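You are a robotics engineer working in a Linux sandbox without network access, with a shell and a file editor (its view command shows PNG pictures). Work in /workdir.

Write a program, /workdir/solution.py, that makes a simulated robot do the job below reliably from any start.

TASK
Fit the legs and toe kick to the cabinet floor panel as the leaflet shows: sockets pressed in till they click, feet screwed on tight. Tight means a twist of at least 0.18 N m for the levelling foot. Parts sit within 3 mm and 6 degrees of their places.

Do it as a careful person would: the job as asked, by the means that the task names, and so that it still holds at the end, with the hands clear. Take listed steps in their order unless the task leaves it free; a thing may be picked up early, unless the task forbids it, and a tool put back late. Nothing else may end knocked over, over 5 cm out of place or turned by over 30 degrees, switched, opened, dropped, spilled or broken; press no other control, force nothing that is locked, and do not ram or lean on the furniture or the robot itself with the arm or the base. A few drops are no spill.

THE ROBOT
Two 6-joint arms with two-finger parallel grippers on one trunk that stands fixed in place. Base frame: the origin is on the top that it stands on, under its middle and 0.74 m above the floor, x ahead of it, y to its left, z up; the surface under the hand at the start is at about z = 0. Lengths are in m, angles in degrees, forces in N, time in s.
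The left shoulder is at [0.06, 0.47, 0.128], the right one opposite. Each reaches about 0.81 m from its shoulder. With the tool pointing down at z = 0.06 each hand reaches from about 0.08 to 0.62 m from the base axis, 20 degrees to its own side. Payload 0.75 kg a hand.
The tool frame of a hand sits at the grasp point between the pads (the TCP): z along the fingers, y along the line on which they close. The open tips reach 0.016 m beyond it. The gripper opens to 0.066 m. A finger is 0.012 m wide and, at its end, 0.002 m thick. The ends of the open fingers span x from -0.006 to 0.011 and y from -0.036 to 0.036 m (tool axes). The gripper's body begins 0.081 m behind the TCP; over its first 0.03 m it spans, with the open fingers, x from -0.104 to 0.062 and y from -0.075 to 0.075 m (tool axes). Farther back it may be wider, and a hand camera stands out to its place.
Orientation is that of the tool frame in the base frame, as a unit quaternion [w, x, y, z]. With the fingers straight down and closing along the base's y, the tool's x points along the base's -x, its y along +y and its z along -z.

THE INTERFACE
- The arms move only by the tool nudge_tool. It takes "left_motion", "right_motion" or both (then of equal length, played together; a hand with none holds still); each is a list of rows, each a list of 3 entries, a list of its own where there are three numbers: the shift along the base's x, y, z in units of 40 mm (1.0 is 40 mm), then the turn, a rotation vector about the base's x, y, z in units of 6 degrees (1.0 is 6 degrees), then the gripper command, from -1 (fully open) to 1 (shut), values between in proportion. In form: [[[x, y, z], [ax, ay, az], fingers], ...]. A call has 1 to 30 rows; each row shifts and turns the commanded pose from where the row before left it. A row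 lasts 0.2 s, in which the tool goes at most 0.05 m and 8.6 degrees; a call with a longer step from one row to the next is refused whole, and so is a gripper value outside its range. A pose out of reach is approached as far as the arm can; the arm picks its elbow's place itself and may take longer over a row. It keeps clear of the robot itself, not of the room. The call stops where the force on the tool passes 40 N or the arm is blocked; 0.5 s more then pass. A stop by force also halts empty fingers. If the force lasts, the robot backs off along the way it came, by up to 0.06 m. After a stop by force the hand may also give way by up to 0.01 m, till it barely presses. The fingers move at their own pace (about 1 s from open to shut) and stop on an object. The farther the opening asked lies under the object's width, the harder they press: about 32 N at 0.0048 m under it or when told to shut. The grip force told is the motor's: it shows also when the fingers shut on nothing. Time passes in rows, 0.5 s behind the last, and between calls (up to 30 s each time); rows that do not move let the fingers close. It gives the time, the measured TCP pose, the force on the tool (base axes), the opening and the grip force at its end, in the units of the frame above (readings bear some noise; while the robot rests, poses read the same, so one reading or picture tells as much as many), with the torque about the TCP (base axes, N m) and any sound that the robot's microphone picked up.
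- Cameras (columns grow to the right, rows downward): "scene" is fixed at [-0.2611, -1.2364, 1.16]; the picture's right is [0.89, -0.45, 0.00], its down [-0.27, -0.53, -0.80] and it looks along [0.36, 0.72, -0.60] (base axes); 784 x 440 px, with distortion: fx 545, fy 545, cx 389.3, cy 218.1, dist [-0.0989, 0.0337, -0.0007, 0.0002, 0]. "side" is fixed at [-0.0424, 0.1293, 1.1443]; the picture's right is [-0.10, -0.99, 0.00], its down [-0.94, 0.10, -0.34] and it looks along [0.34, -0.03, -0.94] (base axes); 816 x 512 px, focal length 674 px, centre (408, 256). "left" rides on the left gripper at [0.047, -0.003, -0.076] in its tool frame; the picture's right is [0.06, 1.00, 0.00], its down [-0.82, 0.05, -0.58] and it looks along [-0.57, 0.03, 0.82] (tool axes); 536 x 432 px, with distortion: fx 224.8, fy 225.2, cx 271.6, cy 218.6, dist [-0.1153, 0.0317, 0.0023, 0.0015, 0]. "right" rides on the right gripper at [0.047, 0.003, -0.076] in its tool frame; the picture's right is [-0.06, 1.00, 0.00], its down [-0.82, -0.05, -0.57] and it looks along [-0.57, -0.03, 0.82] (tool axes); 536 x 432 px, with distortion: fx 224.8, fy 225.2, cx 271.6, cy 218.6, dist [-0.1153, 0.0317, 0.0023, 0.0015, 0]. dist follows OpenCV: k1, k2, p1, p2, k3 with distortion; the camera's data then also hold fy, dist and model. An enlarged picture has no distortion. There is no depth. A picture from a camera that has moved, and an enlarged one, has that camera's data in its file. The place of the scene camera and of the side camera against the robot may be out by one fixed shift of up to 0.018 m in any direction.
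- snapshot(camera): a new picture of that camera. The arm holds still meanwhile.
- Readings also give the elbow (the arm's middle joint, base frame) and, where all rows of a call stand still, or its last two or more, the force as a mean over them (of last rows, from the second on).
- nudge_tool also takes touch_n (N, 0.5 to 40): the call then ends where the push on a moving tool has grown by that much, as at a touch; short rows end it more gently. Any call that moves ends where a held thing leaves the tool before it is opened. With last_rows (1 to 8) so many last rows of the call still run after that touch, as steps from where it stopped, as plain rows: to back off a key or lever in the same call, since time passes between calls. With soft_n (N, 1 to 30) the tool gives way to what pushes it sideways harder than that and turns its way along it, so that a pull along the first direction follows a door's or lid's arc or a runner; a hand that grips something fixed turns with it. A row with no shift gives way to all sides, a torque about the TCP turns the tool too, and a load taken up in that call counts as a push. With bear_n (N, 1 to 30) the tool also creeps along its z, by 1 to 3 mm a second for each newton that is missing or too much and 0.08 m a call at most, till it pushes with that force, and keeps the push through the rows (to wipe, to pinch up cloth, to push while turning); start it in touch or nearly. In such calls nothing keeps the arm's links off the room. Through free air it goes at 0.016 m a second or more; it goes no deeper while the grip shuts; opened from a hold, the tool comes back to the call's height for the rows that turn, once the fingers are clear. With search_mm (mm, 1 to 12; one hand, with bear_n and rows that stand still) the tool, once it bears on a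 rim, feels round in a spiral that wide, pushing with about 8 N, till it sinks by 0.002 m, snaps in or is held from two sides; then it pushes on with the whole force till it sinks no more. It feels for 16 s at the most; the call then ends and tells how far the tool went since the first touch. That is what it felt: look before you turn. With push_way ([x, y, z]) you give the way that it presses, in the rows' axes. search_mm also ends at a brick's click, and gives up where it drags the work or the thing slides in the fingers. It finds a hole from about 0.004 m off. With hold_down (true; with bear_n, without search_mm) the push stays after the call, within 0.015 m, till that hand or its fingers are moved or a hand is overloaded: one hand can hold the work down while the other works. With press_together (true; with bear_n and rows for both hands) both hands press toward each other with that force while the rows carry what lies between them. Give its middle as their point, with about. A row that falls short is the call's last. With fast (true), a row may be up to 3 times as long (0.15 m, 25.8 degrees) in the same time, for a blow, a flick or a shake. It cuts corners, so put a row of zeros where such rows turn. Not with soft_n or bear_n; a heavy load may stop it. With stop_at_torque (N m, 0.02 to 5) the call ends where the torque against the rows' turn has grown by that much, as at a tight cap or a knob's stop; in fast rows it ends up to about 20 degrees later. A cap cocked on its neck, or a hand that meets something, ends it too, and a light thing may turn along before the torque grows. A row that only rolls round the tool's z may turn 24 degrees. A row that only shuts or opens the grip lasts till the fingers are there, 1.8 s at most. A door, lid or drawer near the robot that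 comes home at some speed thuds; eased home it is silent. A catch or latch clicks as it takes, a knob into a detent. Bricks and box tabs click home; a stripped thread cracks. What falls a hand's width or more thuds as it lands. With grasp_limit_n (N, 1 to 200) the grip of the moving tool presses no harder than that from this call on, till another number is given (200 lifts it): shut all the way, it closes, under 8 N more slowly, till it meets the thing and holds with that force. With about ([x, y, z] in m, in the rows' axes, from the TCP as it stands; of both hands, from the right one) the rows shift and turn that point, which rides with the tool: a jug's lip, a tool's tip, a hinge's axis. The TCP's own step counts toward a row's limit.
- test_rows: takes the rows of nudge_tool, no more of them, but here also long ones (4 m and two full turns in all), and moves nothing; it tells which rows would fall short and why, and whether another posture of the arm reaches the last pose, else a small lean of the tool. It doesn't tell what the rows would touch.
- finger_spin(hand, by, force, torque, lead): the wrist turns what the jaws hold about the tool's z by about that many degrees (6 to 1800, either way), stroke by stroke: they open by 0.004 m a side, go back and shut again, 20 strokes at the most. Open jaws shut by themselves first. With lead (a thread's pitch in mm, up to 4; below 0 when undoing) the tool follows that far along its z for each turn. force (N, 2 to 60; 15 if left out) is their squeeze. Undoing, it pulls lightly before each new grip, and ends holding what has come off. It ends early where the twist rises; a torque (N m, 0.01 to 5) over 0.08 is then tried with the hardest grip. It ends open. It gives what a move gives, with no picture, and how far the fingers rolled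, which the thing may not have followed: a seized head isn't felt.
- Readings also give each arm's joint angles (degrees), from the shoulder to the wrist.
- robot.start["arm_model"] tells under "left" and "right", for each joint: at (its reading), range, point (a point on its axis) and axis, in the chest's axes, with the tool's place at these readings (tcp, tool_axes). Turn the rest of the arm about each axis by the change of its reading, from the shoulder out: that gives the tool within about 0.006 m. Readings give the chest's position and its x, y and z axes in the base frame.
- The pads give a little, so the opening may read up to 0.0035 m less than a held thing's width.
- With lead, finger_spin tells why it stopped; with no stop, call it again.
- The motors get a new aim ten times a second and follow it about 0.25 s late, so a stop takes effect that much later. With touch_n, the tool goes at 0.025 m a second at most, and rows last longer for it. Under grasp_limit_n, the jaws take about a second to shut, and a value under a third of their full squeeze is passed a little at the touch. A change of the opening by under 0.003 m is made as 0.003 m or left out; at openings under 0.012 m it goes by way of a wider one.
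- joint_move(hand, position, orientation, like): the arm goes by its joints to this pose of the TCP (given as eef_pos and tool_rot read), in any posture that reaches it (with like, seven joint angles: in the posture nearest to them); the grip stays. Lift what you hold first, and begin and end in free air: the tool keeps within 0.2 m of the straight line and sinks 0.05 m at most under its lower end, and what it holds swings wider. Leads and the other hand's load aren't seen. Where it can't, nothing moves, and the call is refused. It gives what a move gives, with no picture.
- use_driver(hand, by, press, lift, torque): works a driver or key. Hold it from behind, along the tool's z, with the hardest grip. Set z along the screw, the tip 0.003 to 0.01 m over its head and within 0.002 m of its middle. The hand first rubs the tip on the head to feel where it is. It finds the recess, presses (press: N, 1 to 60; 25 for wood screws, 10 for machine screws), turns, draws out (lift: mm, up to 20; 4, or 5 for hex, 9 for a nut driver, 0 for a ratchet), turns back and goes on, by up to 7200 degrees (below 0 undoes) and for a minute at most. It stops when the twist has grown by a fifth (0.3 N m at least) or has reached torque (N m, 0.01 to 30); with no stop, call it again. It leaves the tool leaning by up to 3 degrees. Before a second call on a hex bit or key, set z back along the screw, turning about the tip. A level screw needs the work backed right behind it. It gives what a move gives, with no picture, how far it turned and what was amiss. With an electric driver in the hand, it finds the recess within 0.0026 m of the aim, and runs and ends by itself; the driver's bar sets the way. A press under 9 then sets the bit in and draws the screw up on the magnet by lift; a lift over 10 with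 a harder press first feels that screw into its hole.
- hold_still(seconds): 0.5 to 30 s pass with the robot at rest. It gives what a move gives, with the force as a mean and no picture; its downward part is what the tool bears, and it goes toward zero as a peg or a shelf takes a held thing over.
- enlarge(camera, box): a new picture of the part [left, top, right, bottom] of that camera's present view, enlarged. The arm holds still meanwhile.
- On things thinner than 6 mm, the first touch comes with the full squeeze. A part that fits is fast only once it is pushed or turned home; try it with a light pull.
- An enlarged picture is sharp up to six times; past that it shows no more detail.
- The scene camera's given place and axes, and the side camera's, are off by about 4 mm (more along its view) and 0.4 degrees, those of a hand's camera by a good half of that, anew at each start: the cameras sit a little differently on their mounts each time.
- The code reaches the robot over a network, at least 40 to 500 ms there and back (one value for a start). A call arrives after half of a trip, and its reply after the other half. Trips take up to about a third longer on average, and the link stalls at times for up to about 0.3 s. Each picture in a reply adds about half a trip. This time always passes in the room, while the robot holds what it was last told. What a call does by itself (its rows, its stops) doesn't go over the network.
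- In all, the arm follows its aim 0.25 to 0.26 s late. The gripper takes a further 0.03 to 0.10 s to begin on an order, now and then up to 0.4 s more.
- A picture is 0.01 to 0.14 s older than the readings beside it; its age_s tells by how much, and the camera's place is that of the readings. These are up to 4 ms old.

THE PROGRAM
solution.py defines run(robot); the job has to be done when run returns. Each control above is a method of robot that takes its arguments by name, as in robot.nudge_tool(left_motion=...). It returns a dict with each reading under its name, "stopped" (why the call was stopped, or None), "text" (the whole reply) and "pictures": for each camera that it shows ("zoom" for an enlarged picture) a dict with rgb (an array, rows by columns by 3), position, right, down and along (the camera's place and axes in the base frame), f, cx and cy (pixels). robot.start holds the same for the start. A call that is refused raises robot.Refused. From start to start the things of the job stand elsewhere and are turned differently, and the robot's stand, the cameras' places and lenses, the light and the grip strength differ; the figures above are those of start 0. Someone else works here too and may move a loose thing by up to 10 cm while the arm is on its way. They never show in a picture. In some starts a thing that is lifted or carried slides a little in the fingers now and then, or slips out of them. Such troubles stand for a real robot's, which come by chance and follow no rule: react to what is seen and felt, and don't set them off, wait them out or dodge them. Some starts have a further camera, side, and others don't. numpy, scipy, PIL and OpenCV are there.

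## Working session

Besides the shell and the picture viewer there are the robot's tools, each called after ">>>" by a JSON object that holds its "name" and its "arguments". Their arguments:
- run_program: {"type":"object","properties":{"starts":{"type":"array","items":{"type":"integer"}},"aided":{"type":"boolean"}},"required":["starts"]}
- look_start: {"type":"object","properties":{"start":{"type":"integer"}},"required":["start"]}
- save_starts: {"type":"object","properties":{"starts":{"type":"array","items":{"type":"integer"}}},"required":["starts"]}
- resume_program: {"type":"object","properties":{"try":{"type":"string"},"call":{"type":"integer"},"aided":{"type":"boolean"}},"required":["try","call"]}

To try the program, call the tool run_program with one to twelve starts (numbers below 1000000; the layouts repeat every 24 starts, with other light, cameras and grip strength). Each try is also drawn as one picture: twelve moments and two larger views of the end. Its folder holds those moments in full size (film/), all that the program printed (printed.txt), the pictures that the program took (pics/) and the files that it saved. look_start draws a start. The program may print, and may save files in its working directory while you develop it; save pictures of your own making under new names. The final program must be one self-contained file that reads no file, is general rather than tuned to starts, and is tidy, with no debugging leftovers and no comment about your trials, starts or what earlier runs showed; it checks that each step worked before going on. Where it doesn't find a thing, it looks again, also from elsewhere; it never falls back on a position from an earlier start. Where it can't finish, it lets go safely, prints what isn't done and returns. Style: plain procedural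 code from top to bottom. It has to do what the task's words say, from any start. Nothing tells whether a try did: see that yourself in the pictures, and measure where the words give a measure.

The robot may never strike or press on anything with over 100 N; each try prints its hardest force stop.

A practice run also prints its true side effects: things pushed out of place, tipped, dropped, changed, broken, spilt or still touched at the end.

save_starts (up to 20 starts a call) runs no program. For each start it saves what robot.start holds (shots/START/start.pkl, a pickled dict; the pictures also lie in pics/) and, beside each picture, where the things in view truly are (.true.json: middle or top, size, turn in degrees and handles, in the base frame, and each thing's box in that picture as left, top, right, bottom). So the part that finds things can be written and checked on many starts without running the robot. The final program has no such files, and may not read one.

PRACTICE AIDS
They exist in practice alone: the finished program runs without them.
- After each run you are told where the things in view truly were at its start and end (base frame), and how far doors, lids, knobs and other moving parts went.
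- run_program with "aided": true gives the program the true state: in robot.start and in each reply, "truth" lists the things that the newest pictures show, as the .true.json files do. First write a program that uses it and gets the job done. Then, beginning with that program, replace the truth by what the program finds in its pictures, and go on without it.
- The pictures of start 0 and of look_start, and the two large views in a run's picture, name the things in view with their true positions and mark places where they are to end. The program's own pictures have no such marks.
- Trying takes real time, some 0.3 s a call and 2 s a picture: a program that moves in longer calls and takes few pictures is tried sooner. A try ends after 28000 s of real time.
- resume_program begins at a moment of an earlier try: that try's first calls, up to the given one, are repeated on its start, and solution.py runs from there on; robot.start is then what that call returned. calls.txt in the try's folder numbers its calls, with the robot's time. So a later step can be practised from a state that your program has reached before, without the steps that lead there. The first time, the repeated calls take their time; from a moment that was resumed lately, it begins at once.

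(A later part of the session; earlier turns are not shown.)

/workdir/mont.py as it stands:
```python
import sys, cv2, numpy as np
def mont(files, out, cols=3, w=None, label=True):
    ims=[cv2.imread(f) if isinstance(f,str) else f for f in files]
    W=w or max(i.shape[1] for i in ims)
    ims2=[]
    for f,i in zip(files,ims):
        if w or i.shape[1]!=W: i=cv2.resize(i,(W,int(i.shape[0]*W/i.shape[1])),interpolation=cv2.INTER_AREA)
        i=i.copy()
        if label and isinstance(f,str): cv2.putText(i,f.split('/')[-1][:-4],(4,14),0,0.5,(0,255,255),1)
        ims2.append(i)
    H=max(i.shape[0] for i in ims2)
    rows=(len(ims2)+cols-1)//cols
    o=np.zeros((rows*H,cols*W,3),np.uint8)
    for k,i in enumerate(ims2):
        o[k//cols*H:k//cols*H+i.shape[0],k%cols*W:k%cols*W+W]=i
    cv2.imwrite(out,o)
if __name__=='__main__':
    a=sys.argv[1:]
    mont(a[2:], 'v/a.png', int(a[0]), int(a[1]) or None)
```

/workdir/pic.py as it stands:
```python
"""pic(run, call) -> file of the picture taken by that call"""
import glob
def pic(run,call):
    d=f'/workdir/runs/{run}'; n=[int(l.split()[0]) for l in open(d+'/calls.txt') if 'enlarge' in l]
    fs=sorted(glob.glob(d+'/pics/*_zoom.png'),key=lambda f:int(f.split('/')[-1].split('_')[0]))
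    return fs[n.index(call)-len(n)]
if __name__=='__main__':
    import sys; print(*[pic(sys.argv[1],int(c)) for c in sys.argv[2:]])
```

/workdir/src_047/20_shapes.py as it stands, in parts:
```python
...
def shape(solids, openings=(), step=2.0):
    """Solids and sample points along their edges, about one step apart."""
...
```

>>> {"name": "run_program", "arguments": {"starts": [13008,14019,15004,16016,17001,18010,19020,20007,21017,22002,23014,24023]}}

```text
start 13008: the program ran to its end; ended at 1419 s after 754 calls; force stops 0; side effects: none; picture: runs/054_start13008/film.png
truly, at the start (base frame, m): cabinet floor panel middle [0.369, 0.125, 0.009], turned -89.0 degrees; square leg middle [0.474, -0.389, 0.044], turned 87.0 degrees; square leg middle [0.435, -0.194, 0.044], turned 23.0 degrees; square leg middle [0.373, -0.256, 0.044], turned 166.0 degrees; square leg middle [0.404, -0.138, 0.044], turned -123.0 degrees; toe kick clip middle [0.239, 0.338, 0.015], turned 88.0 degrees; toe kick clip middle [0.411, 0.355, 0.015], turned 173.0 degrees; toe kick board middle [0.38, 0.52, 0.056], turned 0.0 degrees; leg socket middle [0.317, 0.447, 0.018], turned 94.0 degrees; levelling foot middle [0.25, -0.284, 0.018], turned -42.0 degrees; leg socket middle [0.152, 0.285, 0.018], turned -23.0 degrees; levelling foot middle [0.144, -0.105, 0.018], turned 14.0 degrees; leg socket middle [0.491, 0.372, 0.018], turned -91.0 degrees; levelling foot middle [0.446, -0.32, 0.018], turned -141.0 degrees; leg socket middle [0.379, 0.631, 0.018], turned 95.0 degrees; levelling foot middle [0.251, -0.145, 0.018], turned -101.0 degrees
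truly, at the end (base frame, m): cabinet floor panel middle [0.368, 0.125, 0.009], turned -89.0 degrees; square leg middle [0.272, -0.002, 0.068], turned 180.0 degrees; square leg middle [0.268, 0.248, 0.068], turned 89.0 degrees; square leg middle [0.383, 0.0, 0.068], turned 180.0 degrees; square leg middle [0.378, 0.25, 0.068], turned 89.0 degrees; toe kick clip middle [0.395, 0.0, 0.059], turned -92.0 degrees; toe kick clip middle [0.391, 0.25, 0.059], turned -92.0 degrees; toe kick board middle [0.428, 0.124, 0.064], turned -89.0 degrees; leg socket middle [0.383, 0.0, 0.027], turned 1.0 degrees; levelling foot middle [0.273, -0.002, 0.108], turned -43.0 degrees; leg socket middle [0.268, 0.248, 0.027], turned 1.0 degrees; levelling foot middle [0.268, 0.248, 0.108], turned 56.0 degrees; leg socket middle [0.273, -0.002, 0.027], turned -179.0 degrees; levelling foot middle [0.378, 0.25, 0.108], turned -142.0 degrees; leg socket middle [0.378, 0.25, 0.027], turned 1.0 degrees; levelling foot middle [0.383, 0.0, 0.108], turned -102.0 degrees

start 14019: the program ran to its end; ended at 1640 s after 789 calls; force stops 0; side effects: none; picture: runs/054_start14019/film.png
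truly, at the start (base frame, m): cabinet floor panel middle [0.341, -0.03, 0.009], turned -90.0 degrees; square leg middle [0.328, -0.534, 0.044], turned -78.0 degrees; square leg middle [0.228, -0.551, 0.044], turned -146.0 degrees; square leg middle [0.157, -0.147, 0.044], turned -103.0 degrees; square leg middle [0.467, -0.258, 0.044], turned 14.0 degrees; toe kick clip middle [0.211, 0.217, 0.015], turned -44.0 degrees; toe kick clip middle [0.592, 0.273, 0.015], turned 8.0 degrees; toe kick board middle [0.38, 0.37, 0.056], turned 0.0 degrees; leg socket middle [0.146, -0.058, 0.018], turned -123.0 degrees; levelling foot middle [0.051, -0.223, 0.018], turned -70.0 degrees; leg socket middle [0.361, 0.484, 0.018], turned -153.0 degrees; levelling foot middle [0.426, -0.395, 0.018], turned 79.0 degrees; leg socket middle [0.435, 0.193, 0.018], turned 65.0 degrees; levelling foot middle [0.296, -0.328, 0.018], turned -33.0 degrees; leg socket middle [0.313, 0.302, 0.018], turned -81.0 degrees; levelling foot middle [0.248, -0.459, 0.018], turned 147.0 degrees
truly, at the end (base frame, m): cabinet floor panel middle [0.341, -0.03, 0.009], turned -90.0 degrees; square leg middle [0.353, -0.155, 0.068], turned -1.0 degrees; square leg middle [0.352, 0.095, 0.068], turned -91.0 degrees; square leg middle [0.244, -0.155, 0.068], turned -91.0 degrees; square leg middle [0.242, 0.094, 0.068], turned 89.0 degrees; toe kick clip middle [0.365, 0.095, 0.059], turned -91.0 degrees; toe kick clip middle [0.366, -0.155, 0.059], turned -91.0 degrees; toe kick board middle [0.399, -0.03, 0.064], turned -90.0 degrees; leg socket middle [0.352, 0.095, 0.027], turned -90.0 degrees; levelling foot middle [0.244, -0.155, 0.108], turned -114.0 degrees; leg socket middle [0.242, 0.095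, 0.027], turned -180.0 degrees; levelling foot middle [0.242, 0.094, 0.108], turned 125.0 degrees; leg socket middle [0.354, -0.155, 0.027], turned 0.0 degrees; levelling foot middle [0.352, 0.095, 0.108], turned -33.0 degrees; leg socket middle [0.244, -0.155, 0.027], turned 90.0 degrees; levelling foot middle [0.353, -0.155, 0.108], turned -169.0 degrees

start 15004: the program ran to its end; ended at 1409 s after 717 calls; force stops 0; side effects: none; picture: runs/054_start15004/film.png
truly, at the start (base frame, m): cabinet floor panel middle [0.294, -0.039, 0.009], turned -3.0 degrees; square leg middle [0.401, -0.267, 0.044], turned -18.0 degrees; square leg middle [0.238, -0.307, 0.044], turned -111.0 degrees; square leg middle [0.281, -0.234, 0.044], turned -143.0 degrees; square leg middle [0.527, -0.267, 0.044], turned 162.0 degrees; toe kick clip middle [0.292, 0.288, 0.015], turned 33.0 degrees; toe kick clip middle [0.453, 0.268, 0.015], turned -103.0 degrees; toe kick board middle [0.38, 0.37, 0.056], turned 0.0 degrees; leg socket middle [0.323, 0.178, 0.018], turned 62.0 degrees; levelling foot middle [0.257, -0.465, 0.018], turned 34.0 degrees; leg socket middle [0.053, 0.241, 0.018], turned -7.0 degrees; levelling foot middle [0.388, -0.471, 0.018], turned -106.0 degrees; leg socket middle [0.494, 0.176, 0.018], turned -142.0 degrees; levelling foot middle [0.469, -0.37, 0.018], turned 83.0 degrees; leg socket middle [0.641, 0.209, 0.018], turned -47.0 degrees; levelling foot middle [0.319, -0.359, 0.018], turned -150.0 degrees
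truly, at the end (base frame, m): cabinet floor panel middle [0.294, -0.04, 0.009], turned -3.0 degrees; square leg middle [0.413, -0.144, 0.068], turned -5.0 degrees; square leg middle [0.164, -0.131, 0.068], turned -95.0 degrees; square leg middle [0.169, -0.021, 0.068], turned -93.0 degrees; square leg middle [0.419, -0.034, 0.068], turned -94.0 degrees; toe kick clip middle [0.17, -0.008, 0.059], turned -3.0 degrees; toe kick clip middle [0.419, -0.022, 0.059], turned -2.0 degrees; toe kick board middle [0.296, 0.02, 0.064], turned -3.0 degrees; leg socket middle [0.164, -0.131, 0.027], turned 87.0 degrees; levelling foot middle [0.169, -0.021, 0.108], turned 122.0 degrees; leg socket middle [0.169, -0.021, 0.027], turned -3.0 degrees; levelling foot middle [0.413, -0.144, 0.108], turned -64.0 degrees; leg socket middle [0.413, -0.144, 0.027], turned 177.0 degrees; levelling foot middle [0.164, -0.131, 0.108], turned 170.0 degrees; leg socket middle [0.419, -0.034, 0.027], turned -93.0 degrees; levelling foot middle [0.419, -0.034, 0.108], turned -152.0 degrees

start 16016: the program ran to its end; ended at 1356 s after 678 calls; force stops 0; side effects: none; picture: runs/054_start16016/film.png
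truly, at the start (base frame, m): cabinet floor panel middle [0.336, 0.059, 0.009], turned -91.0 degrees; square leg middle [0.099, -0.021, 0.044], turned -92.0 degrees; square leg middle [0.16, -0.235, 0.044], turned -109.0 degrees; square leg middle [0.284, -0.192, 0.044], turned 88.0 degrees; square leg middle [0.429, -0.203, 0.044], turned 90.0 degrees; toe kick clip middle [0.46, 0.302, 0.015], turned -126.0 degrees; toe kick clip middle [0.504, 0.423, 0.015], turned 41.0 degrees; toe kick board middle [0.421, 0.56, 0.046], turned 168.0 degrees; leg socket middle [0.105, 0.127, 0.018], turned 60.0 degrees; levelling foot middle [0.606, -0.294, 0.018], turned 88.0 degrees; leg socket middle [0.317, 0.399, 0.018], turned -52.0 degrees; levelling foot middle [0.534, -0.148, 0.018], turned -24.0 degrees; leg socket middle [0.315, 0.282, 0.018], turned -85.0 degrees; levelling foot middle [0.301, -0.326, 0.018], turned 141.0 degrees; leg socket middle [0.104, 0.226, 0.018], turned 19.0 degrees; levelling foot middle [0.284, -0.432, 0.018], turned -165.0 degrees
truly, at the end (base frame, m): cabinet floor panel middle [0.336, 0.06, 0.009], turned -92.0 degrees; square leg middle [0.352, 0.184, 0.068], turned -93.0 degrees; square leg middle [0.235, -0.063, 0.068], turned -92.0 degrees; square leg middle [0.345, -0.066, 0.068], turned 87.0 degrees; square leg middle [0.242, 0.187, 0.068], turned 87.0 degrees; toe kick clip middle [0.364, 0.184, 0.059], turned -93.0 degrees; toe kick clip middle [0.357, -0.067, 0.059], turned -94.0 degrees; toe kick board middle [0.395, 0.057, 0.064], turned -92.0 degrees; leg socket middle [0.242, 0.187, 0.027], turned 88.0 degrees; levelling foot middle [0.352, 0.184, 0.108], turned 176.0 degrees; leg socket middle [0.345, -0.066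, 0.027], turned -92.0 degrees; levelling foot middle [0.242, 0.187, 0.108], turned 18.0 degrees; leg socket middle [0.352, 0.184, 0.027], turned -92.0 degrees; levelling foot middle [0.345, -0.066, 0.108], turned 140.0 degrees; leg socket middle [0.235, -0.063, 0.027], turned -2.0 degrees; levelling foot middle [0.235, -0.063, 0.108], turned -76.0 degrees

start 17001: the program ran to its end; ended at 1370 s after 731 calls; force stops 0; side effects: none; picture: runs/054_start17001/film.png
truly, at the start (base frame, m): cabinet floor panel middle [0.34, -0.05, 0.009], turned -90.0 degrees; square leg middle [0.202, -0.47, 0.044], turned -32.0 degrees; square leg middle [0.446, -0.285, 0.044], turned 43.0 degrees; square leg middle [0.502, -0.271, 0.044], turned 13.0 degrees; square leg middle [0.054, -0.273, 0.044], turned -107.0 degrees; toe kick clip middle [0.242, 0.196, 0.015], turned 156.0 degrees; toe kick clip middle [0.341, 0.266, 0.015], turned 36.0 degrees; toe kick board middle [0.518, 0.174, 0.046], turned 89.0 degrees; leg socket middle [0.116, 0.141, 0.018], turned 114.0 degrees; levelling foot middle [0.487, -0.395, 0.018], turned 86.0 degrees; leg socket middle [0.139, 0.255, 0.018], turned 3.0 degrees; levelling foot middle [0.32, -0.522, 0.018], turned -17.0 degrees; leg socket middle [0.251, 0.455, 0.018], turned -149.0 degrees; levelling foot middle [0.574, -0.408, 0.018], turned 97.0 degrees; leg socket middle [0.471, 0.468, 0.018], turned 158.0 degrees; levelling foot middle [0.119, -0.184, 0.018], turned 162.0 degrees
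truly, at the end (base frame, m): cabinet floor panel middle [0.341, -0.05, 0.009], turned -90.0 degrees; square leg middle [0.353, 0.075, 0.068], turned -1.0 degrees; square leg middle [0.353, -0.175, 0.068], turned -2.0 degrees; square leg middle [0.242, -0.175, 0.068], turned 89.0 degrees; square leg middle [0.243, 0.075, 0.068], turned -92.0 degrees; toe kick clip middle [0.365, 0.075, 0.059], turned -92.0 degrees; toe kick clip middle [0.365, -0.176, 0.059], turned -92.0 degrees; toe kick board middle [0.4, -0.051, 0.064], turned -90.0 degrees; leg socket middle [0.243, -0.175, 0.027], turned 90.0 degrees; levelling foot middle [0.242, -0.175, 0.108], turned 130.0 degrees; leg socket middle [0.353, -0.175, 0.027], turned 0.0 degrees; levelling foot middle [0.353, 0.075, 0.108], turned 72.0 degrees; leg socket middle [0.353, 0.075, 0.027], turned -180.0 degrees; levelling foot middle [0.353, -0.175, 0.108], turned 138.0 degrees; leg socket middle [0.243, 0.075, 0.027], turned 90.0 degrees; levelling foot middle [0.243, 0.075, 0.108], turned 162.0 degrees

start 18010: the program ran to its end; ended at 1394 s after 765 calls; force stops 0; side effects: none; picture: runs/054_start18010/film.png
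truly, at the start (base frame, m): cabinet floor panel middle [0.293, 0.052, 0.009], turned 180.0 degrees; square leg middle [0.367, -0.301, 0.044], turned -21.0 degrees; square leg middle [0.442, -0.138, 0.044], turned -42.0 degrees; square leg middle [0.201, -0.137, 0.044], turned 33.0 degrees; square leg middle [0.206, -0.255, 0.044], turned 119.0 degrees; toe kick clip middle [0.419, 0.339, 0.015], turned -146.0 degrees; toe kick clip middle [0.387, 0.239, 0.015], turned -81.0 degrees; toe kick board middle [0.423, 0.513, 0.046], turned -2.0 degrees; leg socket middle [0.173, 0.278, 0.018], turned 95.0 degrees; levelling foot middle [0.199, -0.377, 0.018], turned -108.0 degrees; leg socket middle [0.216, 0.438, 0.018], turned -153.0 degrees; levelling foot middle [0.347, -0.162, 0.018], turned -136.0 degrees; leg socket middle [0.297, 0.279, 0.018], turned -117.0 degrees; levelling foot middle [0.536, -0.363, 0.018], turned -61.0 degrees; leg socket middle [0.511, 0.396, 0.018], turned 64.0 degrees; levelling foot middle [0.418, -0.408, 0.018], turned -13.0 degrees
truly, at the end (base frame, m): cabinet floor panel middle [0.296, 0.05, 0.009], turned 180.0 degrees; square leg middle [0.421, 0.037, 0.068], turned -2.0 degrees; square leg middle [0.171, 0.039, 0.068], turned -2.0 degrees; square leg middle [0.422, 0.147, 0.069], turned 178.0 degrees; square leg middle [0.171, 0.149, 0.068], turned 178.0 degrees; toe kick clip middle [0.17, 0.027, 0.059], turned 178.0 degrees; toe kick clip middle [0.42, 0.025, 0.059], turned 178.0 degrees; toe kick board middle [0.295, -0.009, 0.064], turned 179.0 degrees; leg socket middle [0.421, 0.147, 0.027], turned 90.0 degrees; levelling foot middle [0.421, 0.037, 0.108], turned 25.0 degrees; leg socket middle [0.421, 0.038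, 0.027], turned 180.0 degrees; levelling foot middle [0.171, 0.039, 0.108], turned -94.0 degrees; leg socket middle [0.171, 0.039, 0.027], turned 180.0 degrees; levelling foot middle [0.171, 0.149, 0.108], turned 31.0 degrees; leg socket middle [0.171, 0.149, 0.027], turned 0.0 degrees; levelling foot middle [0.422, 0.146, 0.109], turned 120.0 degrees

start 19020: the program ran to its end; ended at 1491 s after 723 calls; force stops 0; side effects: none; picture: runs/054_start19020/film.png
truly, at the start (base frame, m): cabinet floor panel middle [0.378, 0.046, 0.009], turned -89.0 degrees; square leg middle [0.119, -0.212, 0.044], turned -106.0 degrees; square leg middle [0.437, -0.233, 0.044], turned -72.0 degrees; square leg middle [0.18, -0.051, 0.044], turned 76.0 degrees; square leg middle [0.397, -0.179, 0.044], turned 0.0 degrees; toe kick clip middle [0.121, 0.148, 0.015], turned 148.0 degrees; toe kick clip middle [0.533, 0.318, 0.015], turned -27.0 degrees; toe kick board middle [0.38, 0.47, 0.056], turned 0.0 degrees; leg socket middle [0.054, 0.254, 0.018], turned -173.0 degrees; levelling foot middle [0.378, -0.378, 0.018], turned 25.0 degrees; leg socket middle [0.231, 0.279, 0.018], turned -86.0 degrees; levelling foot middle [0.204, -0.317, 0.018], turned -162.0 degrees; leg socket middle [0.373, 0.361, 0.018], turned 110.0 degrees; levelling foot middle [0.284, -0.195, 0.018], turned -101.0 degrees; leg socket middle [0.324, 0.577, 0.018], turned 115.0 degrees; levelling foot middle [0.579, -0.357, 0.018], turned -176.0 degrees
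truly, at the end (base frame, m): cabinet floor panel middle [0.378, 0.046, 0.009], turned -89.0 degrees; square leg middle [0.284, -0.081, 0.068], turned -90.0 degrees; square leg middle [0.387, 0.171, 0.068], turned 90.0 degrees; square leg middle [0.393, -0.078, 0.068], turned 91.0 degrees; square leg middle [0.277, 0.169, 0.068], turned 0.0 degrees; toe kick clip middle [0.4, 0.171, 0.059], turned -90.0 degrees; toe kick clip middle [0.406, -0.079, 0.059], turned -90.0 degrees; toe kick board middle [0.437, 0.047, 0.064], turned -89.0 degrees; leg socket middle [0.284, -0.081, 0.027], turned -179.0 degrees; levelling foot middle [0.387, 0.171, 0.108], turned 160.0 degrees; leg socket middle [0.277, 0.169, 0.027], turned -89.0 degrees; levelling foot middle [0.284, -0.081, 0.108], turned -162.0 degrees; leg socket middle [0.387, 0.171, 0.027], turned 91.0 degrees; levelling foot middle [0.393, -0.078, 0.108], turned -102.0 degrees; leg socket middle [0.393, -0.079, 0.027], turned -89.0 degrees; levelling foot middle [0.277, 0.169, 0.108], turned 47.0 degrees

start 20007: the program ran to its end; ended at 1233 s after 695 calls; force stops 0; side effects: none; picture: runs/054_start20007/film.png
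truly, at the start (base frame, m): cabinet floor panel middle [0.335, 0.018, 0.009], turned -91.0 degrees; square leg middle [0.32, -0.224, 0.044], turned -54.0 degrees; square leg middle [0.229, -0.215, 0.044], turned 11.0 degrees; square leg middle [0.528, -0.08, 0.044], turned -115.0 degrees; square leg middle [0.261, -0.304, 0.044], turned 146.0 degrees; toe kick clip middle [0.405, 0.304, 0.015], turned -164.0 degrees; toe kick clip middle [0.578, 0.398, 0.015], turned -110.0 degrees; toe kick board middle [0.38, 0.47, 0.056], turned 0.0 degrees; leg socket middle [0.27, 0.302, 0.018], turned -135.0 degrees; levelling foot middle [0.266, -0.442, 0.018], turned -144.0 degrees; leg socket middle [0.138, 0.256, 0.018], turned 140.0 degrees; levelling foot middle [0.157, -0.307, 0.018], turned 65.0 degrees; leg socket middle [0.037, 0.28, 0.018], turned 178.0 degrees; levelling foot middle [0.449, -0.302, 0.018], turned 83.0 degrees; leg socket middle [0.329, 0.562, 0.018], turned -124.0 degrees; levelling foot middle [0.345, -0.449, 0.018], turned 0.0 degrees
truly, at the end (base frame, m): cabinet floor panel middle [0.335, 0.017, 0.009], turned -91.0 degrees; square leg middle [0.235, -0.106, 0.068], turned -2.0 degrees; square leg middle [0.239, 0.144, 0.068], turned -92.0 degrees; square leg middle [0.349, 0.142, 0.068], turned 177.0 degrees; square leg middle [0.345, -0.108, 0.068], turned 178.0 degrees; toe kick clip middle [0.362, 0.142, 0.059], turned -92.0 degrees; toe kick clip middle [0.357, -0.108, 0.059], turned -92.0 degrees; toe kick board middle [0.394, 0.017, 0.064], turned -91.0 degrees; leg socket middle [0.239, 0.144, 0.027], turned 179.0 degrees; levelling foot middle [0.235, -0.106, 0.108], turned -101.0 degrees; leg socket middle [0.349, 0.142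, 0.027], turned 179.0 degrees; levelling foot middle [0.349, 0.142, 0.108], turned 63.0 degrees; leg socket middle [0.235, -0.106, 0.027], turned 179.0 degrees; levelling foot middle [0.24, 0.144, 0.108], turned 80.0 degrees; leg socket middle [0.345, -0.108, 0.027], turned -91.0 degrees; levelling foot middle [0.345, -0.108, 0.108], turned 41.0 degrees

start 21017: the program ran to its end; ended at 1261 s after 707 calls; force stops 0; side effects: none; picture: runs/054_start21017/film.png
truly, at the start (base frame, m): cabinet floor panel middle [0.32, -0.036, 0.009], turned -90.0 degrees; square leg middle [0.498, -0.222, 0.044], turned 11.0 degrees; square leg middle [0.203, -0.415, 0.044], turned 59.0 degrees; square leg middle [0.142, -0.176, 0.044], turned 26.0 degrees; square leg middle [0.466, -0.444, 0.044], turned 172.0 degrees; toe kick clip middle [0.3, 0.47, 0.015], turned -94.0 degrees; toe kick clip middle [0.436, 0.249, 0.015], turned 168.0 degrees; toe kick board middle [0.38, 0.37, 0.056], turned 0.0 degrees; leg socket middle [0.086, 0.146, 0.018], turned 40.0 degrees; levelling foot middle [0.345, -0.276, 0.018], turned -2.0 degrees; leg socket middle [0.251, 0.18, 0.018], turned 173.0 degrees; levelling foot middle [0.303, -0.471, 0.018], turned -98.0 degrees; leg socket middle [0.356, 0.204, 0.018], turned -84.0 degrees; levelling foot middle [0.427, -0.376, 0.018], turned 9.0 degrees; leg socket middle [0.312, 0.309, 0.018], turned -90.0 degrees; levelling foot middle [0.587, -0.264, 0.018], turned -80.0 degrees
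truly, at the end (base frame, m): cabinet floor panel middle [0.32, -0.036, 0.009], turned -90.0 degrees; square leg middle [0.332, -0.161, 0.068], turned 88.0 degrees; square leg middle [0.333, 0.089, 0.068], turned 88.0 degrees; square leg middle [0.223, 0.089, 0.068], turned 89.0 degrees; square leg middle [0.222, -0.161, 0.068], turned -91.0 degrees; toe kick clip middle [0.345, -0.161, 0.059], turned -91.0 degrees; toe kick clip middle [0.346, 0.089, 0.059], turned -91.0 degrees; toe kick board middle [0.38, -0.036, 0.064], turned -90.0 degrees; leg socket middle [0.332, -0.161, 0.027], turned 90.0 degrees; levelling foot middle [0.222, -0.161, 0.108], turned -2.0 degrees; leg socket middle [0.223, 0.089, 0.027], turned 180.0 degrees; levelling foot middle [0.332, -0.161, 0.108], turned -55.0 degrees; leg socket middle [0.333, 0.089, 0.027], turned -90.0 degrees; levelling foot middle [0.333, 0.089, 0.108], turned 143.0 degrees; leg socket middle [0.222, -0.161, 0.027], turned -90.0 degrees; levelling foot middle [0.223, 0.089, 0.108], turned 53.0 degrees

start 22002: the program ran to its end; ended at 1258 s after 706 calls; force stops 0; side effects: none; picture: runs/054_start22002/film.png
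truly, at the start (base frame, m): cabinet floor panel middle [0.329, 0.129, 0.009], turned -90.0 degrees; square leg middle [0.245, -0.222, 0.044], turned -162.0 degrees; square leg middle [0.431, -0.088, 0.044], turned 28.0 degrees; square leg middle [0.149, -0.187, 0.044], turned -24.0 degrees; square leg middle [0.342, -0.201, 0.044], turned -120.0 degrees; toe kick clip middle [0.429, 0.682, 0.015], turned 41.0 degrees; toe kick clip middle [0.433, 0.431, 0.015], turned 155.0 degrees; toe kick board middle [0.38, 0.57, 0.056], turned 0.0 degrees; leg socket middle [0.302, 0.362, 0.018], turned -21.0 degrees; levelling foot middle [0.159, -0.264, 0.018], turned 129.0 degrees; leg socket middle [0.239, 0.443, 0.018], turned 87.0 degrees; levelling foot middle [0.258, -0.327, 0.018], turned 23.0 degrees; leg socket middle [0.024, 0.247, 0.018], turned -147.0 degrees; levelling foot middle [0.277, -0.103, 0.018], turned -52.0 degrees; leg socket middle [0.324, 0.455, 0.018], turned -106.0 degrees; levelling foot middle [0.486, -0.203, 0.018], turned -96.0 degrees
truly, at the end (base frame, m): cabinet floor panel middle [0.33, 0.128, 0.009], turned -90.0 degrees; square leg middle [0.232, 0.253, 0.068], turned -92.0 degrees; square leg middle [0.342, 0.253, 0.068], turned 178.0 degrees; square leg middle [0.232, 0.003, 0.068], turned -1.0 degrees; square leg middle [0.342, 0.003, 0.068], turned -91.0 degrees; toe kick clip middle [0.355, 0.253, 0.059], turned -92.0 degrees; toe kick clip middle [0.354, 0.003, 0.059], turned -92.0 degrees; toe kick board middle [0.39, 0.127, 0.064], turned -90.0 degrees; leg socket middle [0.232, 0.003, 0.027], turned -90.0 degrees; levelling foot middle [0.342, 0.253, 0.108], turned 125.0 degrees; leg socket middle [0.342, 0.003,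 0.027], turned 90.0 degrees; levelling foot middle [0.232, 0.003, 0.108], turned 63.0 degrees; leg socket middle [0.232, 0.253, 0.027], turned -90.0 degrees; levelling foot middle [0.342, 0.003, 0.108], turned -53.0 degrees; leg socket middle [0.342, 0.253, 0.027], turned 180.0 degrees; levelling foot middle [0.232, 0.253, 0.108], turned -98.0 degrees

start 23014: the program ran to its end; ended at 1503 s after 694 calls; force stops 0; side effects: none; picture: runs/054_start23014/film.png
truly, at the start (base frame, m): cabinet floor panel middle [0.323, 0.048, 0.009], turned 88.0 degrees; square leg middle [0.514, -0.147, 0.044], turned 120.0 degrees; square leg middle [0.275, -0.287, 0.044], turned 119.0 degrees; square leg middle [0.389, -0.184, 0.044], turned 144.0 degrees; square leg middle [0.179, -0.376, 0.044], turned -93.0 degrees; toe kick clip middle [0.454, 0.264, 0.015], turned 84.0 degrees; toe kick clip middle [0.342, 0.285, 0.015], turned 147.0 degrees; toe kick board middle [0.38, 0.47, 0.056], turned 0.0 degrees; leg socket middle [0.282, 0.57, 0.018], turned -8.0 degrees; levelling foot middle [0.357, -0.48, 0.018], turned -33.0 degrees; leg socket middle [0.139, 0.301, 0.018], turned 67.0 degrees; levelling foot middle [0.027, -0.133, 0.018], turned -112.0 degrees; leg socket middle [0.255, 0.289, 0.018], turned -84.0 degrees; levelling foot middle [0.426, -0.351, 0.018], turned -87.0 degrees; leg socket middle [0.309, 0.379, 0.018], turned -100.0 degrees; levelling foot middle [0.311, -0.199, 0.018], turned -30.0 degrees
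truly, at the end (base frame, m): cabinet floor panel middle [0.323, 0.047, 0.009], turned 88.0 degrees; square leg middle [0.425, 0.169, 0.068], turned -93.0 degrees; square leg middle [0.307, -0.078, 0.068], turned 177.0 degrees; square leg middle [0.417, -0.081, 0.068], turned 177.0 degrees; square leg middle [0.315, 0.172, 0.068], turned -3.0 degrees; toe kick clip middle [0.295, -0.077, 0.059], turned 87.0 degrees; toe kick clip middle [0.303, 0.172, 0.059], turned 87.0 degrees; toe kick board middle [0.265, 0.049, 0.064], turned 88.0 degrees; leg socket middle [0.417, -0.081, 0.027], turned 178.0 degrees; levelling foot middle [0.417, -0.081, 0.108], turned 8.0 degrees; leg socket middle [0.425, 0.169, 0.027], turned 88.0 degrees; levelling foot middle [0.425, 0.169, 0.108], turned -70.0 degrees; leg socket middle [0.315, 0.172, 0.027], turned -92.0 degrees; levelling foot middle [0.315, 0.172, 0.108], turned 1.0 degrees; leg socket middle [0.307, -0.078, 0.027], turned -92.0 degrees; levelling foot middle [0.307, -0.078, 0.108], turned -34.0 degrees

start 24023: the program ran to its end; ended at 1289 s after 696 calls; force stops 0; side effects: none; picture: runs/054_start24023/film.png
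truly, at the start (base frame, m): cabinet floor panel middle [0.375, 0.056, 0.009], turned -98.0 degrees; square leg middle [0.372, -0.248, 0.044], turned 171.0 degrees; square leg middle [0.241, -0.388, 0.044], turned -53.0 degrees; square leg middle [0.175, -0.155, 0.044], turned -33.0 degrees; square leg middle [0.533, -0.17, 0.044], turned -9.0 degrees; toe kick clip middle [0.558, 0.341, 0.015], turned -23.0 degrees; toe kick clip middle [0.453, 0.31, 0.015], turned 47.0 degrees; toe kick board middle [0.38, 0.47, 0.056], turned 0.0 degrees; leg socket middle [0.272, 0.294, 0.018], turned -107.0 degrees; levelling foot middle [0.043, -0.259, 0.018], turned 62.0 degrees; leg socket middle [0.101, 0.301, 0.018], turned 69.0 degrees; levelling foot middle [0.449, -0.206, 0.018], turned 13.0 degrees; leg socket middle [0.136, 0.172, 0.018], turned -110.0 degrees; levelling foot middle [0.231, -0.297, 0.018], turned -169.0 degrees; leg socket middle [0.363, 0.367, 0.018], turned 25.0 degrees; levelling foot middle [0.403, -0.43, 0.018], turned -73.0 degrees
truly, at the end (base frame, m): cabinet floor panel middle [0.375, 0.056, 0.009], turned -98.0 degrees; square leg middle [0.404, 0.178, 0.068], turned -99.0 degrees; square leg middle [0.369, -0.07, 0.068], turned -8.0 degrees; square leg middle [0.261, -0.055, 0.068], turned -10.0 degrees; square leg middle [0.295, 0.193, 0.068], turned -10.0 degrees; toe kick clip middle [0.416, 0.176, 0.059], turned -99.0 degrees; toe kick clip middle [0.381, -0.072, 0.059], turned -98.0 degrees; toe kick board middle [0.432, 0.047, 0.064], turned -98.0 degrees; leg socket middle [0.37, -0.07, 0.027], turned 172.0 degrees; levelling foot middle [0.261, -0.055, 0.108], turned 56.0 degrees; leg socket middle [0.404, 0.178, 0.027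], turned 82.0 degrees; levelling foot middle [0.404, 0.178, 0.108], turned -42.0 degrees; leg socket middle [0.261, -0.055, 0.027], turned -98.0 degrees; levelling foot middle [0.369, -0.07, 0.108], turned -176.0 degrees; leg socket middle [0.295, 0.193, 0.027], turned -8.0 degrees; levelling foot middle [0.295, 0.193, 0.108], turned -37.0 degrees
```

```bash
cd /workdir && wc -c runs/054_*/printed.txt runs/049_*/printed.txt | awk '$1>1' ; cat > /tmp/slips.py <<'E'
import glob,os,numpy as np
def hits(d):
    c=[l.split() for l in open(d+'/calls.txt') if l[0].isdigit()]
    t=np.array([float(x[1]) for x in c]); k=''.join(x[3][0] for x in c); dt=np.diff(t,prepend=0); out=[]
    for i in range(len(c)-6):
        # shut, a lift cut short, fingers wide open, then a move and a look
        if k[i:i+4]=='nnnn' and 'e' in k[i+4:i+6] and 1.1<dt[i]<2.2 and 1.5<dt[i+1]<3.2 and 2.2<dt[i+2]<3.2 and 'e' in k[max(0,i-8):i]:
            out.append((int(c[i+1][0]),dt[i:i+4].round(1).tolist()))
    return out
tp=fp=n=0
for d in sorted(glob.glob('runs/04[1-7]_*')+glob.glob('runs/03[01]_*')):
    if not os.path.exists(d+'/log.txt'): continue
    true=[int(l[1:].split()[0]) for l in open(d+'/log.txt') if 'left the tool' in l]; h=hits(d); n+=1
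    if true or h: print(d,'logged',true,'pattern',h)
print(n,'logged runs')
for d in sorted(glob.glob('runs/049_*')+glob.glob('runs/054_*')):
    h=hits(d)
    if h: print(d,h)
E
python /tmp/slips.py | cut -c1-200 | tail -40
python - <<'E'
import glob,cv2,numpy as np
ims=[]
for d in sorted(glob.glob('/workdir/runs/054_*')):
    f=sorted(glob.glob(d+'/film/*.png'))[-1]; im=cv2.imread(f); h,w=im.shape[:2]
    im=cv2.resize(im[int(h*.12):int(h*.72),int(w*.25):int(w*.75)],(400,270),interpolation=cv2.INTER_CUBIC)
    cv2.putText(im,d.split('start')[-1],(4,16),0,.55,(0,255,255),1); ims.append(im)
cv2.imwrite('/workdir/v/a.png',np.vstack([np.hstack(ims[i:i+4]) for i in range(0,12,4)]))
E
```

```text
75 runs/049_start6011/printed.txt
75 total
runs/030_start30 logged [428] pattern [(428, [1.5, 2.3, 2.3, 2.8])]
runs/031_start55 logged [485] pattern [(485, [1.4, 1.9, 2.2, 3.3])]
runs/031_start56 logged [413] pattern [(413, [1.5, 2.0, 2.3, 2.8])]
runs/045_start150 logged [746] pattern []
runs/046_start176 logged [373] pattern []
63 logged runs
runs/049_start6011 [(353, [1.4, 2.0, 2.6, 2.9])]
runs/054_start14019 [(450, [1.4, 2.4, 2.4, 3.1]), (468, [1.5, 2.5, 2.3, 2.9])]
```

View /workdir/v/a.png

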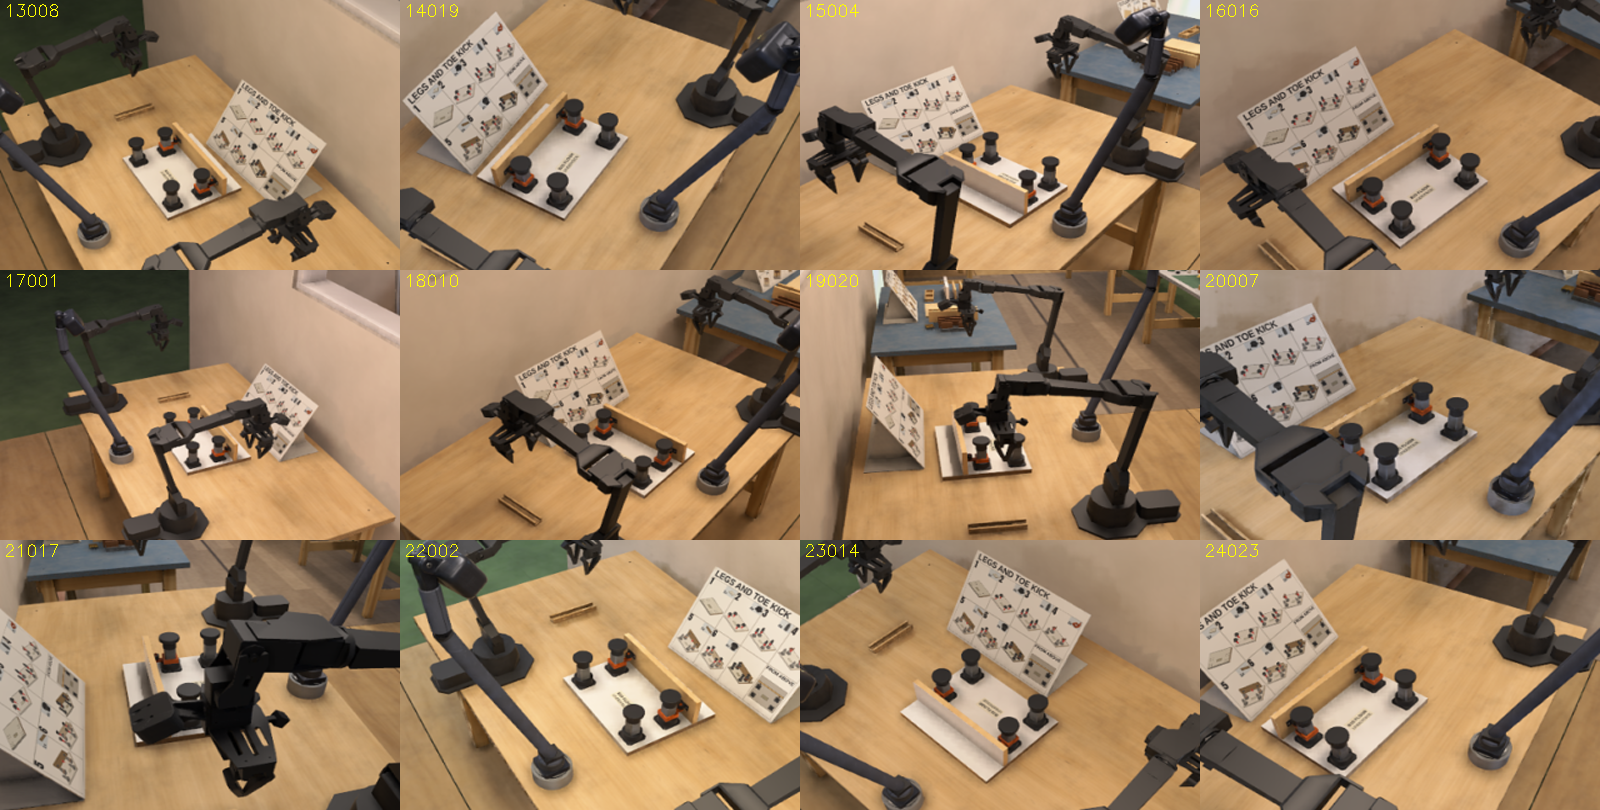

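```bash
cd /workdir && sed -n 743,751p runs/045_start150/calls.txt; echo; sed -n 370,378p runs/046_start176/calls.txt; sed -i 's/1.5<dt\[i+1\]<3.2 and 2.2<dt\[i+2\]<3.2/1.5<dt[i+1]<3.6 and 1.9<dt[i+2]<3.4/; s/1.1<dt\[i\]<2.2/1.0<dt[i]<2.4/' /tmp/slips.py && python /tmp/slips.py | cut -c1-220 | tail -30; sed -n '444p;490p' runs/054_start14019/calls.txt; python mont.py 4 400 $(python pic.py 054_start14019 $(awk '$1>=443 && $1<=490 && $4=="enlarge"{print $1}' runs/054_start14019/calls.txt | head -12))
```

```text
743 1330.3 s nudge_tool
744 1331.9 s nudge_tool
745 1336.3 s nudge_tool
746 1336.4 s enlarge
747 1337.4 s enlarge
748 1341.1 s nudge_tool
749 1341.2 s enlarge
750 1341.4 s enlarge
751 1345.4 s nudge_tool

370 598.7 s enlarge
371 600.2 s nudge_tool
372 601.6 s nudge_tool
373 604.2 s nudge_tool
374 606.3 s nudge_tool
375 609.1 s nudge_tool
376 609.2 s enlarge
377 614.5 s nudge_tool
378 614.5 s enlarge
runs/030_start30 logged [428] pattern [(428, [1.5, 2.3, 2.3, 2.8])]
runs/030_start34 logged [] pattern [(75, [1.9, 1.6, 2.0, 5.0]), (100, [1.8, 1.6, 2.1, 5.0]), (609, [1.6, 1.6, 2.0, 5.2]), (683, [1.5, 1.6, 1.9, 4.1])]
runs/030_start43 logged [] pattern [(124, [2.1, 1.6, 2.1, 7.0]), (296, [1.8, 1.6, 2.0, 6.8]), (550, [1.8, 1.6, 2.1, 7.0])]
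runs/031_start53 logged [] pattern [(107, [1.4, 1.6, 2.1, 1.6])]
runs/031_start55 logged [485] pattern [(485, [1.4, 1.9, 2.2, 3.3])]
runs/031_start56 logged [413] pattern [(413, [1.5, 2.0, 2.3, 2.8])]
runs/031_start61 logged [] pattern [(428, [1.5, 1.7, 2.0, 4.0]), (718, [1.5, 1.6, 1.9, 5.0])]
runs/031_start70 logged [] pattern [(67, [1.6, 1.7, 1.9, 4.0])]
runs/041_start128 logged [] pattern [(341, [1.5, 1.6, 2.0, 4.7])]
runs/042_start142 logged [] pattern [(728, [1.7, 1.6, 2.0, 6.8])]
runs/045_start150 logged [746] pattern [(721, [1.1, 1.8, 2.2, 3.0])]
runs/046_start176 logged [373] pattern [(373, [1.4, 2.6, 2.1, 2.8])]
runs/046_start191 logged [] pattern [(216, [1.7, 1.6, 2.0, 2.2]), (624, [1.8, 1.6, 2.1, 4.4])]
63 logged runs
runs/049_start1009 [(315, [1.3, 1.7, 2.0, 6.6])]
runs/049_start6011 [(353, [1.4, 2.0, 2.6, 2.9])]
runs/054_start14019 [(450, [1.4, 2.4, 2.4, 3.1]), (468, [1.5, 2.5, 2.3, 2.9])]
runs/054_start23014 [(148, [1.5, 1.6, 2.0, 6.8])]
444 885.2 s nudge_tool
490 999.5 s nudge_tool
```

View /workdir/v/a.png

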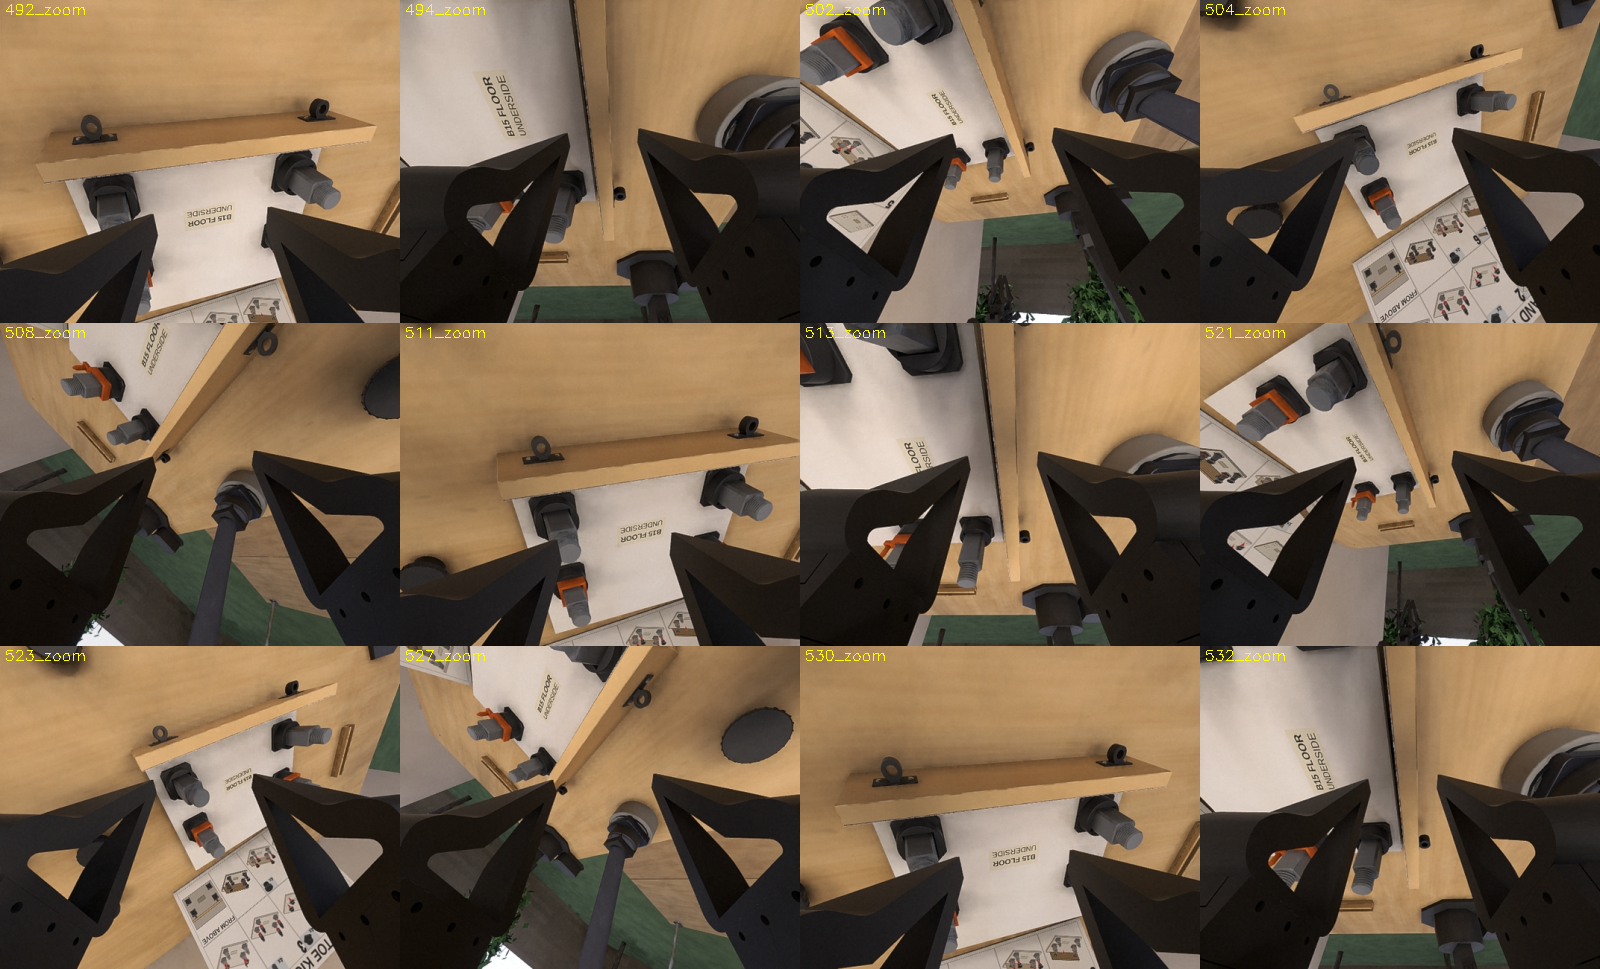

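```bash
cd /workdir && cat > /tmp/sl.py <<'E'
import glob,re,numpy as np,collections
D=collections.defaultdict(list)
for f in sorted(glob.glob('runs/03*/log.txt')+glob.glob('runs/04*/log.txt')):
    first=False
    for l in open(f):
        if re.search(r'\]\s+gap ',l): first=True
        m=re.search(r'\]\s+load (\w+) (\S+) \[([^\]]*)\]',l)
        if m and first:
            first=False; D[m[1]].append((np.array(m[3].split(),float),f.split('/')[1],l.split(']')[0],float(m[2])))
for k,v in D.items():
    a=np.array([x[0] for x in v]); print(k,len(a),'dz pct',np.percentile(a[:,2],[0,1,5,50,95,100]).round(1),'tilt',np.percentile(np.hypot(a[:,3],a[:,4]),[50,95,99,100]).round(1))
    for x in sorted(v,key=lambda x:x[0][2])[:(10 if k=='board' else 3)]: print('    ',x[1],x[2],x[3],x[0].round(1))
E
python /tmp/sl.py; cat > solution.py <<'E'
def run(robot):
    print([l for l in robot.start["text"].split("\n") if "stopped" in l or "finger" in l or "eef" in l])
E
```

```text
socket 365 dz pct [-3.6 -1.8 -0.8  0.   0.6  2.2] tilt [0.7 1.1 1.5 1.6]
     046_start173 [131 275 0.66 [-0.2 -0.1 -3.6 -0.4  0.4 -4.3]
     041_start120 [101 233 0.77 [-0.2 -0.4 -2.4 -0.4 -0.7 -6.2]
     046_start177 [155 291 0.8 [-0.4  0.  -2.  -0.6  0.  -4.7]
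leg 390 dz pct [-7.3 -4.  -2.   0.   0.5  1.8] tilt [0.3 1.1 2.2 2.7]
     031_start55 [233 403 1.11 [ 1.8 -1.6 -7.3 -1.6 -2.   0.5]
     046_start171 [296 495 0.72 [-0.7 -2.1 -6.1 -1.9  1.7 -0.1]
     031_start61 [342 725 1.02 [-1.9 -1.8 -5.7 -2.1  1.5  0.6]
clip 201 dz pct [-1.8 -1.1 -0.4  0.3  0.9  1.2] tilt [0.3 1.9 4.1 7.2]
     031_start56 [364 578 1.03 [-0.1  1.1 -1.8 -5.   5.1 -0.3]
     038_start98 [413 706 0.85 [ 0.7  1.2 -1.5 -2.1 -2.4  0.2]
     038_start97 [328 543 0.89 [-0.1 -1.4 -1.1  0.2  4.1  0.1]
board 156 dz pct [-8.7 -7.2 -4.3 -0.3  2.1  3.8] tilt [0.6 1.8 4.7 5.2]
     031_start55 [685 1162 1.1 [-0.6 -2.1 -8.7  0.9  1.5 -0.2]
     031_start56 [685 1124 1.07 [-0.2  1.1 -7.6 -0.6 -0.8  0.1]
     041_start142 [514 1096 0.64 [-2.  -0.2 -7.  -0.2  1.8  0.1]
     038_start114 [377 648 0.65 [ 0.9  0.5 -6.6  2.4 -0.2  0.2]
     031_start56 [536 882 1.23 [ 1.2 -3.2 -5.5  0.2 -0.2 -0.2]
     031_start56 [467 765 1.05 [-0.6  1.  -4.8 -0.7 -0.3  0.2]
     038_start117 [432 744 0.73 [ 1.2  0.  -4.5  0.6 -0.2 -0.1]
     038_start98 [486 844 0.69 [ 0.   0.4 -4.5  0.3 -0.5  0.2]
     046_start173 [400 745 0.64 [-0.4  0.5 -4.2 -1.1  0.7  0. ]
     034_start94 [410 694 0.63 [ 0.1 -0.4 -4.   0.  -0.6 -0.1]
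foot 369 dz pct [-5.9 -3.4 -0.5  0.1  0.6  2.6] tilt [0.2 0.8 1.7 3. ]
     047_start211 [480 896 0.76 [-2.  -0.8 -5.9 -2.   2.3  0. ]
     038_start98 [628 1137 0.81 [-1.5 -1.5 -5.5 -1.9  1.9 -0. ]
     047_start214 [496 916 0.74 [-1.7  0.1 -4.4 -0.6  1.5 -0. ]
```

>>> {"name": "resume_program", "arguments": {"try": "054_start14019", "call": 468}}

```text
start 14019: the program ran to its end; ended at 944 s after 0 calls; force stops 0; side effects: none; picture: runs/055_start14019/film.png
truly, at the start (base frame, m): cabinet floor panel middle [0.341, -0.03, 0.009], turned -90.0 degrees; square leg middle [0.328, -0.534, 0.044], turned -78.0 degrees; square leg middle [0.228, -0.551, 0.044], turned -146.0 degrees; square leg middle [0.157, -0.147, 0.044], turned -103.0 degrees; square leg middle [0.467, -0.258, 0.044], turned 14.0 degrees; toe kick clip middle [0.211, 0.217, 0.015], turned -44.0 degrees; toe kick clip middle [0.592, 0.273, 0.015], turned 8.0 degrees; toe kick board middle [0.38, 0.37, 0.056], turned 0.0 degrees; leg socket middle [0.146, -0.058, 0.018], turned -123.0 degrees; levelling foot middle [0.051, -0.223, 0.018], turned -70.0 degrees; leg socket middle [0.361, 0.484, 0.018], turned -153.0 degrees; levelling foot middle [0.426, -0.395, 0.018], turned 79.0 degrees; leg socket middle [0.435, 0.193, 0.018], turned 65.0 degrees; levelling foot middle [0.296, -0.328, 0.018], turned -33.0 degrees; leg socket middle [0.313, 0.302, 0.018], turned -81.0 degrees; levelling foot middle [0.248, -0.459, 0.018], turned 147.0 degrees
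truly, at the end (base frame, m): cabinet floor panel middle [0.341, -0.03, 0.009], turned -90.0 degrees; square leg middle [0.354, -0.154, 0.068], turned 0.0 degrees; square leg middle [0.352, 0.096, 0.068], turned -90.0 degrees; square leg middle [0.243, -0.156, 0.068], turned -90.0 degrees; square leg middle [0.242, 0.095, 0.068], turned 90.0 degrees; toe kick clip middle [0.364, 0.096, 0.059], turned -90.0 degrees; toe kick clip middle [0.367, -0.154, 0.059], turned -90.0 degrees; toe kick board middle [0.17, -0.037, 0.046], turned -90.0 degrees; leg socket middle [0.352, 0.095, 0.027], turned -90.0 degrees; levelling foot middle [0.051, -0.223, 0.018], turned -70.0 degrees; leg socket middle [0.242, 0.095, 0.027], turned -180.0 degrees; levelling foot middle [0.426, -0.395, 0.018], turned 79.0 degrees; leg socket middle [0.354, -0.155, 0.027], turned 0.0 degrees; levelling foot middle [0.296, -0.328, 0.018], turned -33.0 degrees; leg socket middle [0.244, -0.155, 0.027], turned 90.0 degrees; levelling foot middle [0.248, -0.459, 0.018], turned 147.0 degrees
['left_eef_pos: [0.3486, 0.4585, 0.282]', 'left_finger_gap: 0.0456', 'left_finger_force: 0.1', 'right_eef_pos: [0.1794, -0.0654, 0.1829]', 'right_finger_gap: 0.0', 'right_finger_force: 26.0', 'stopped in row 5 (right hand): the held thing left the tool; the commanded pose is now the measured one']
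```

```bash
cd /workdir && cp final_048.py solution.py
```

```text
(no output)
```

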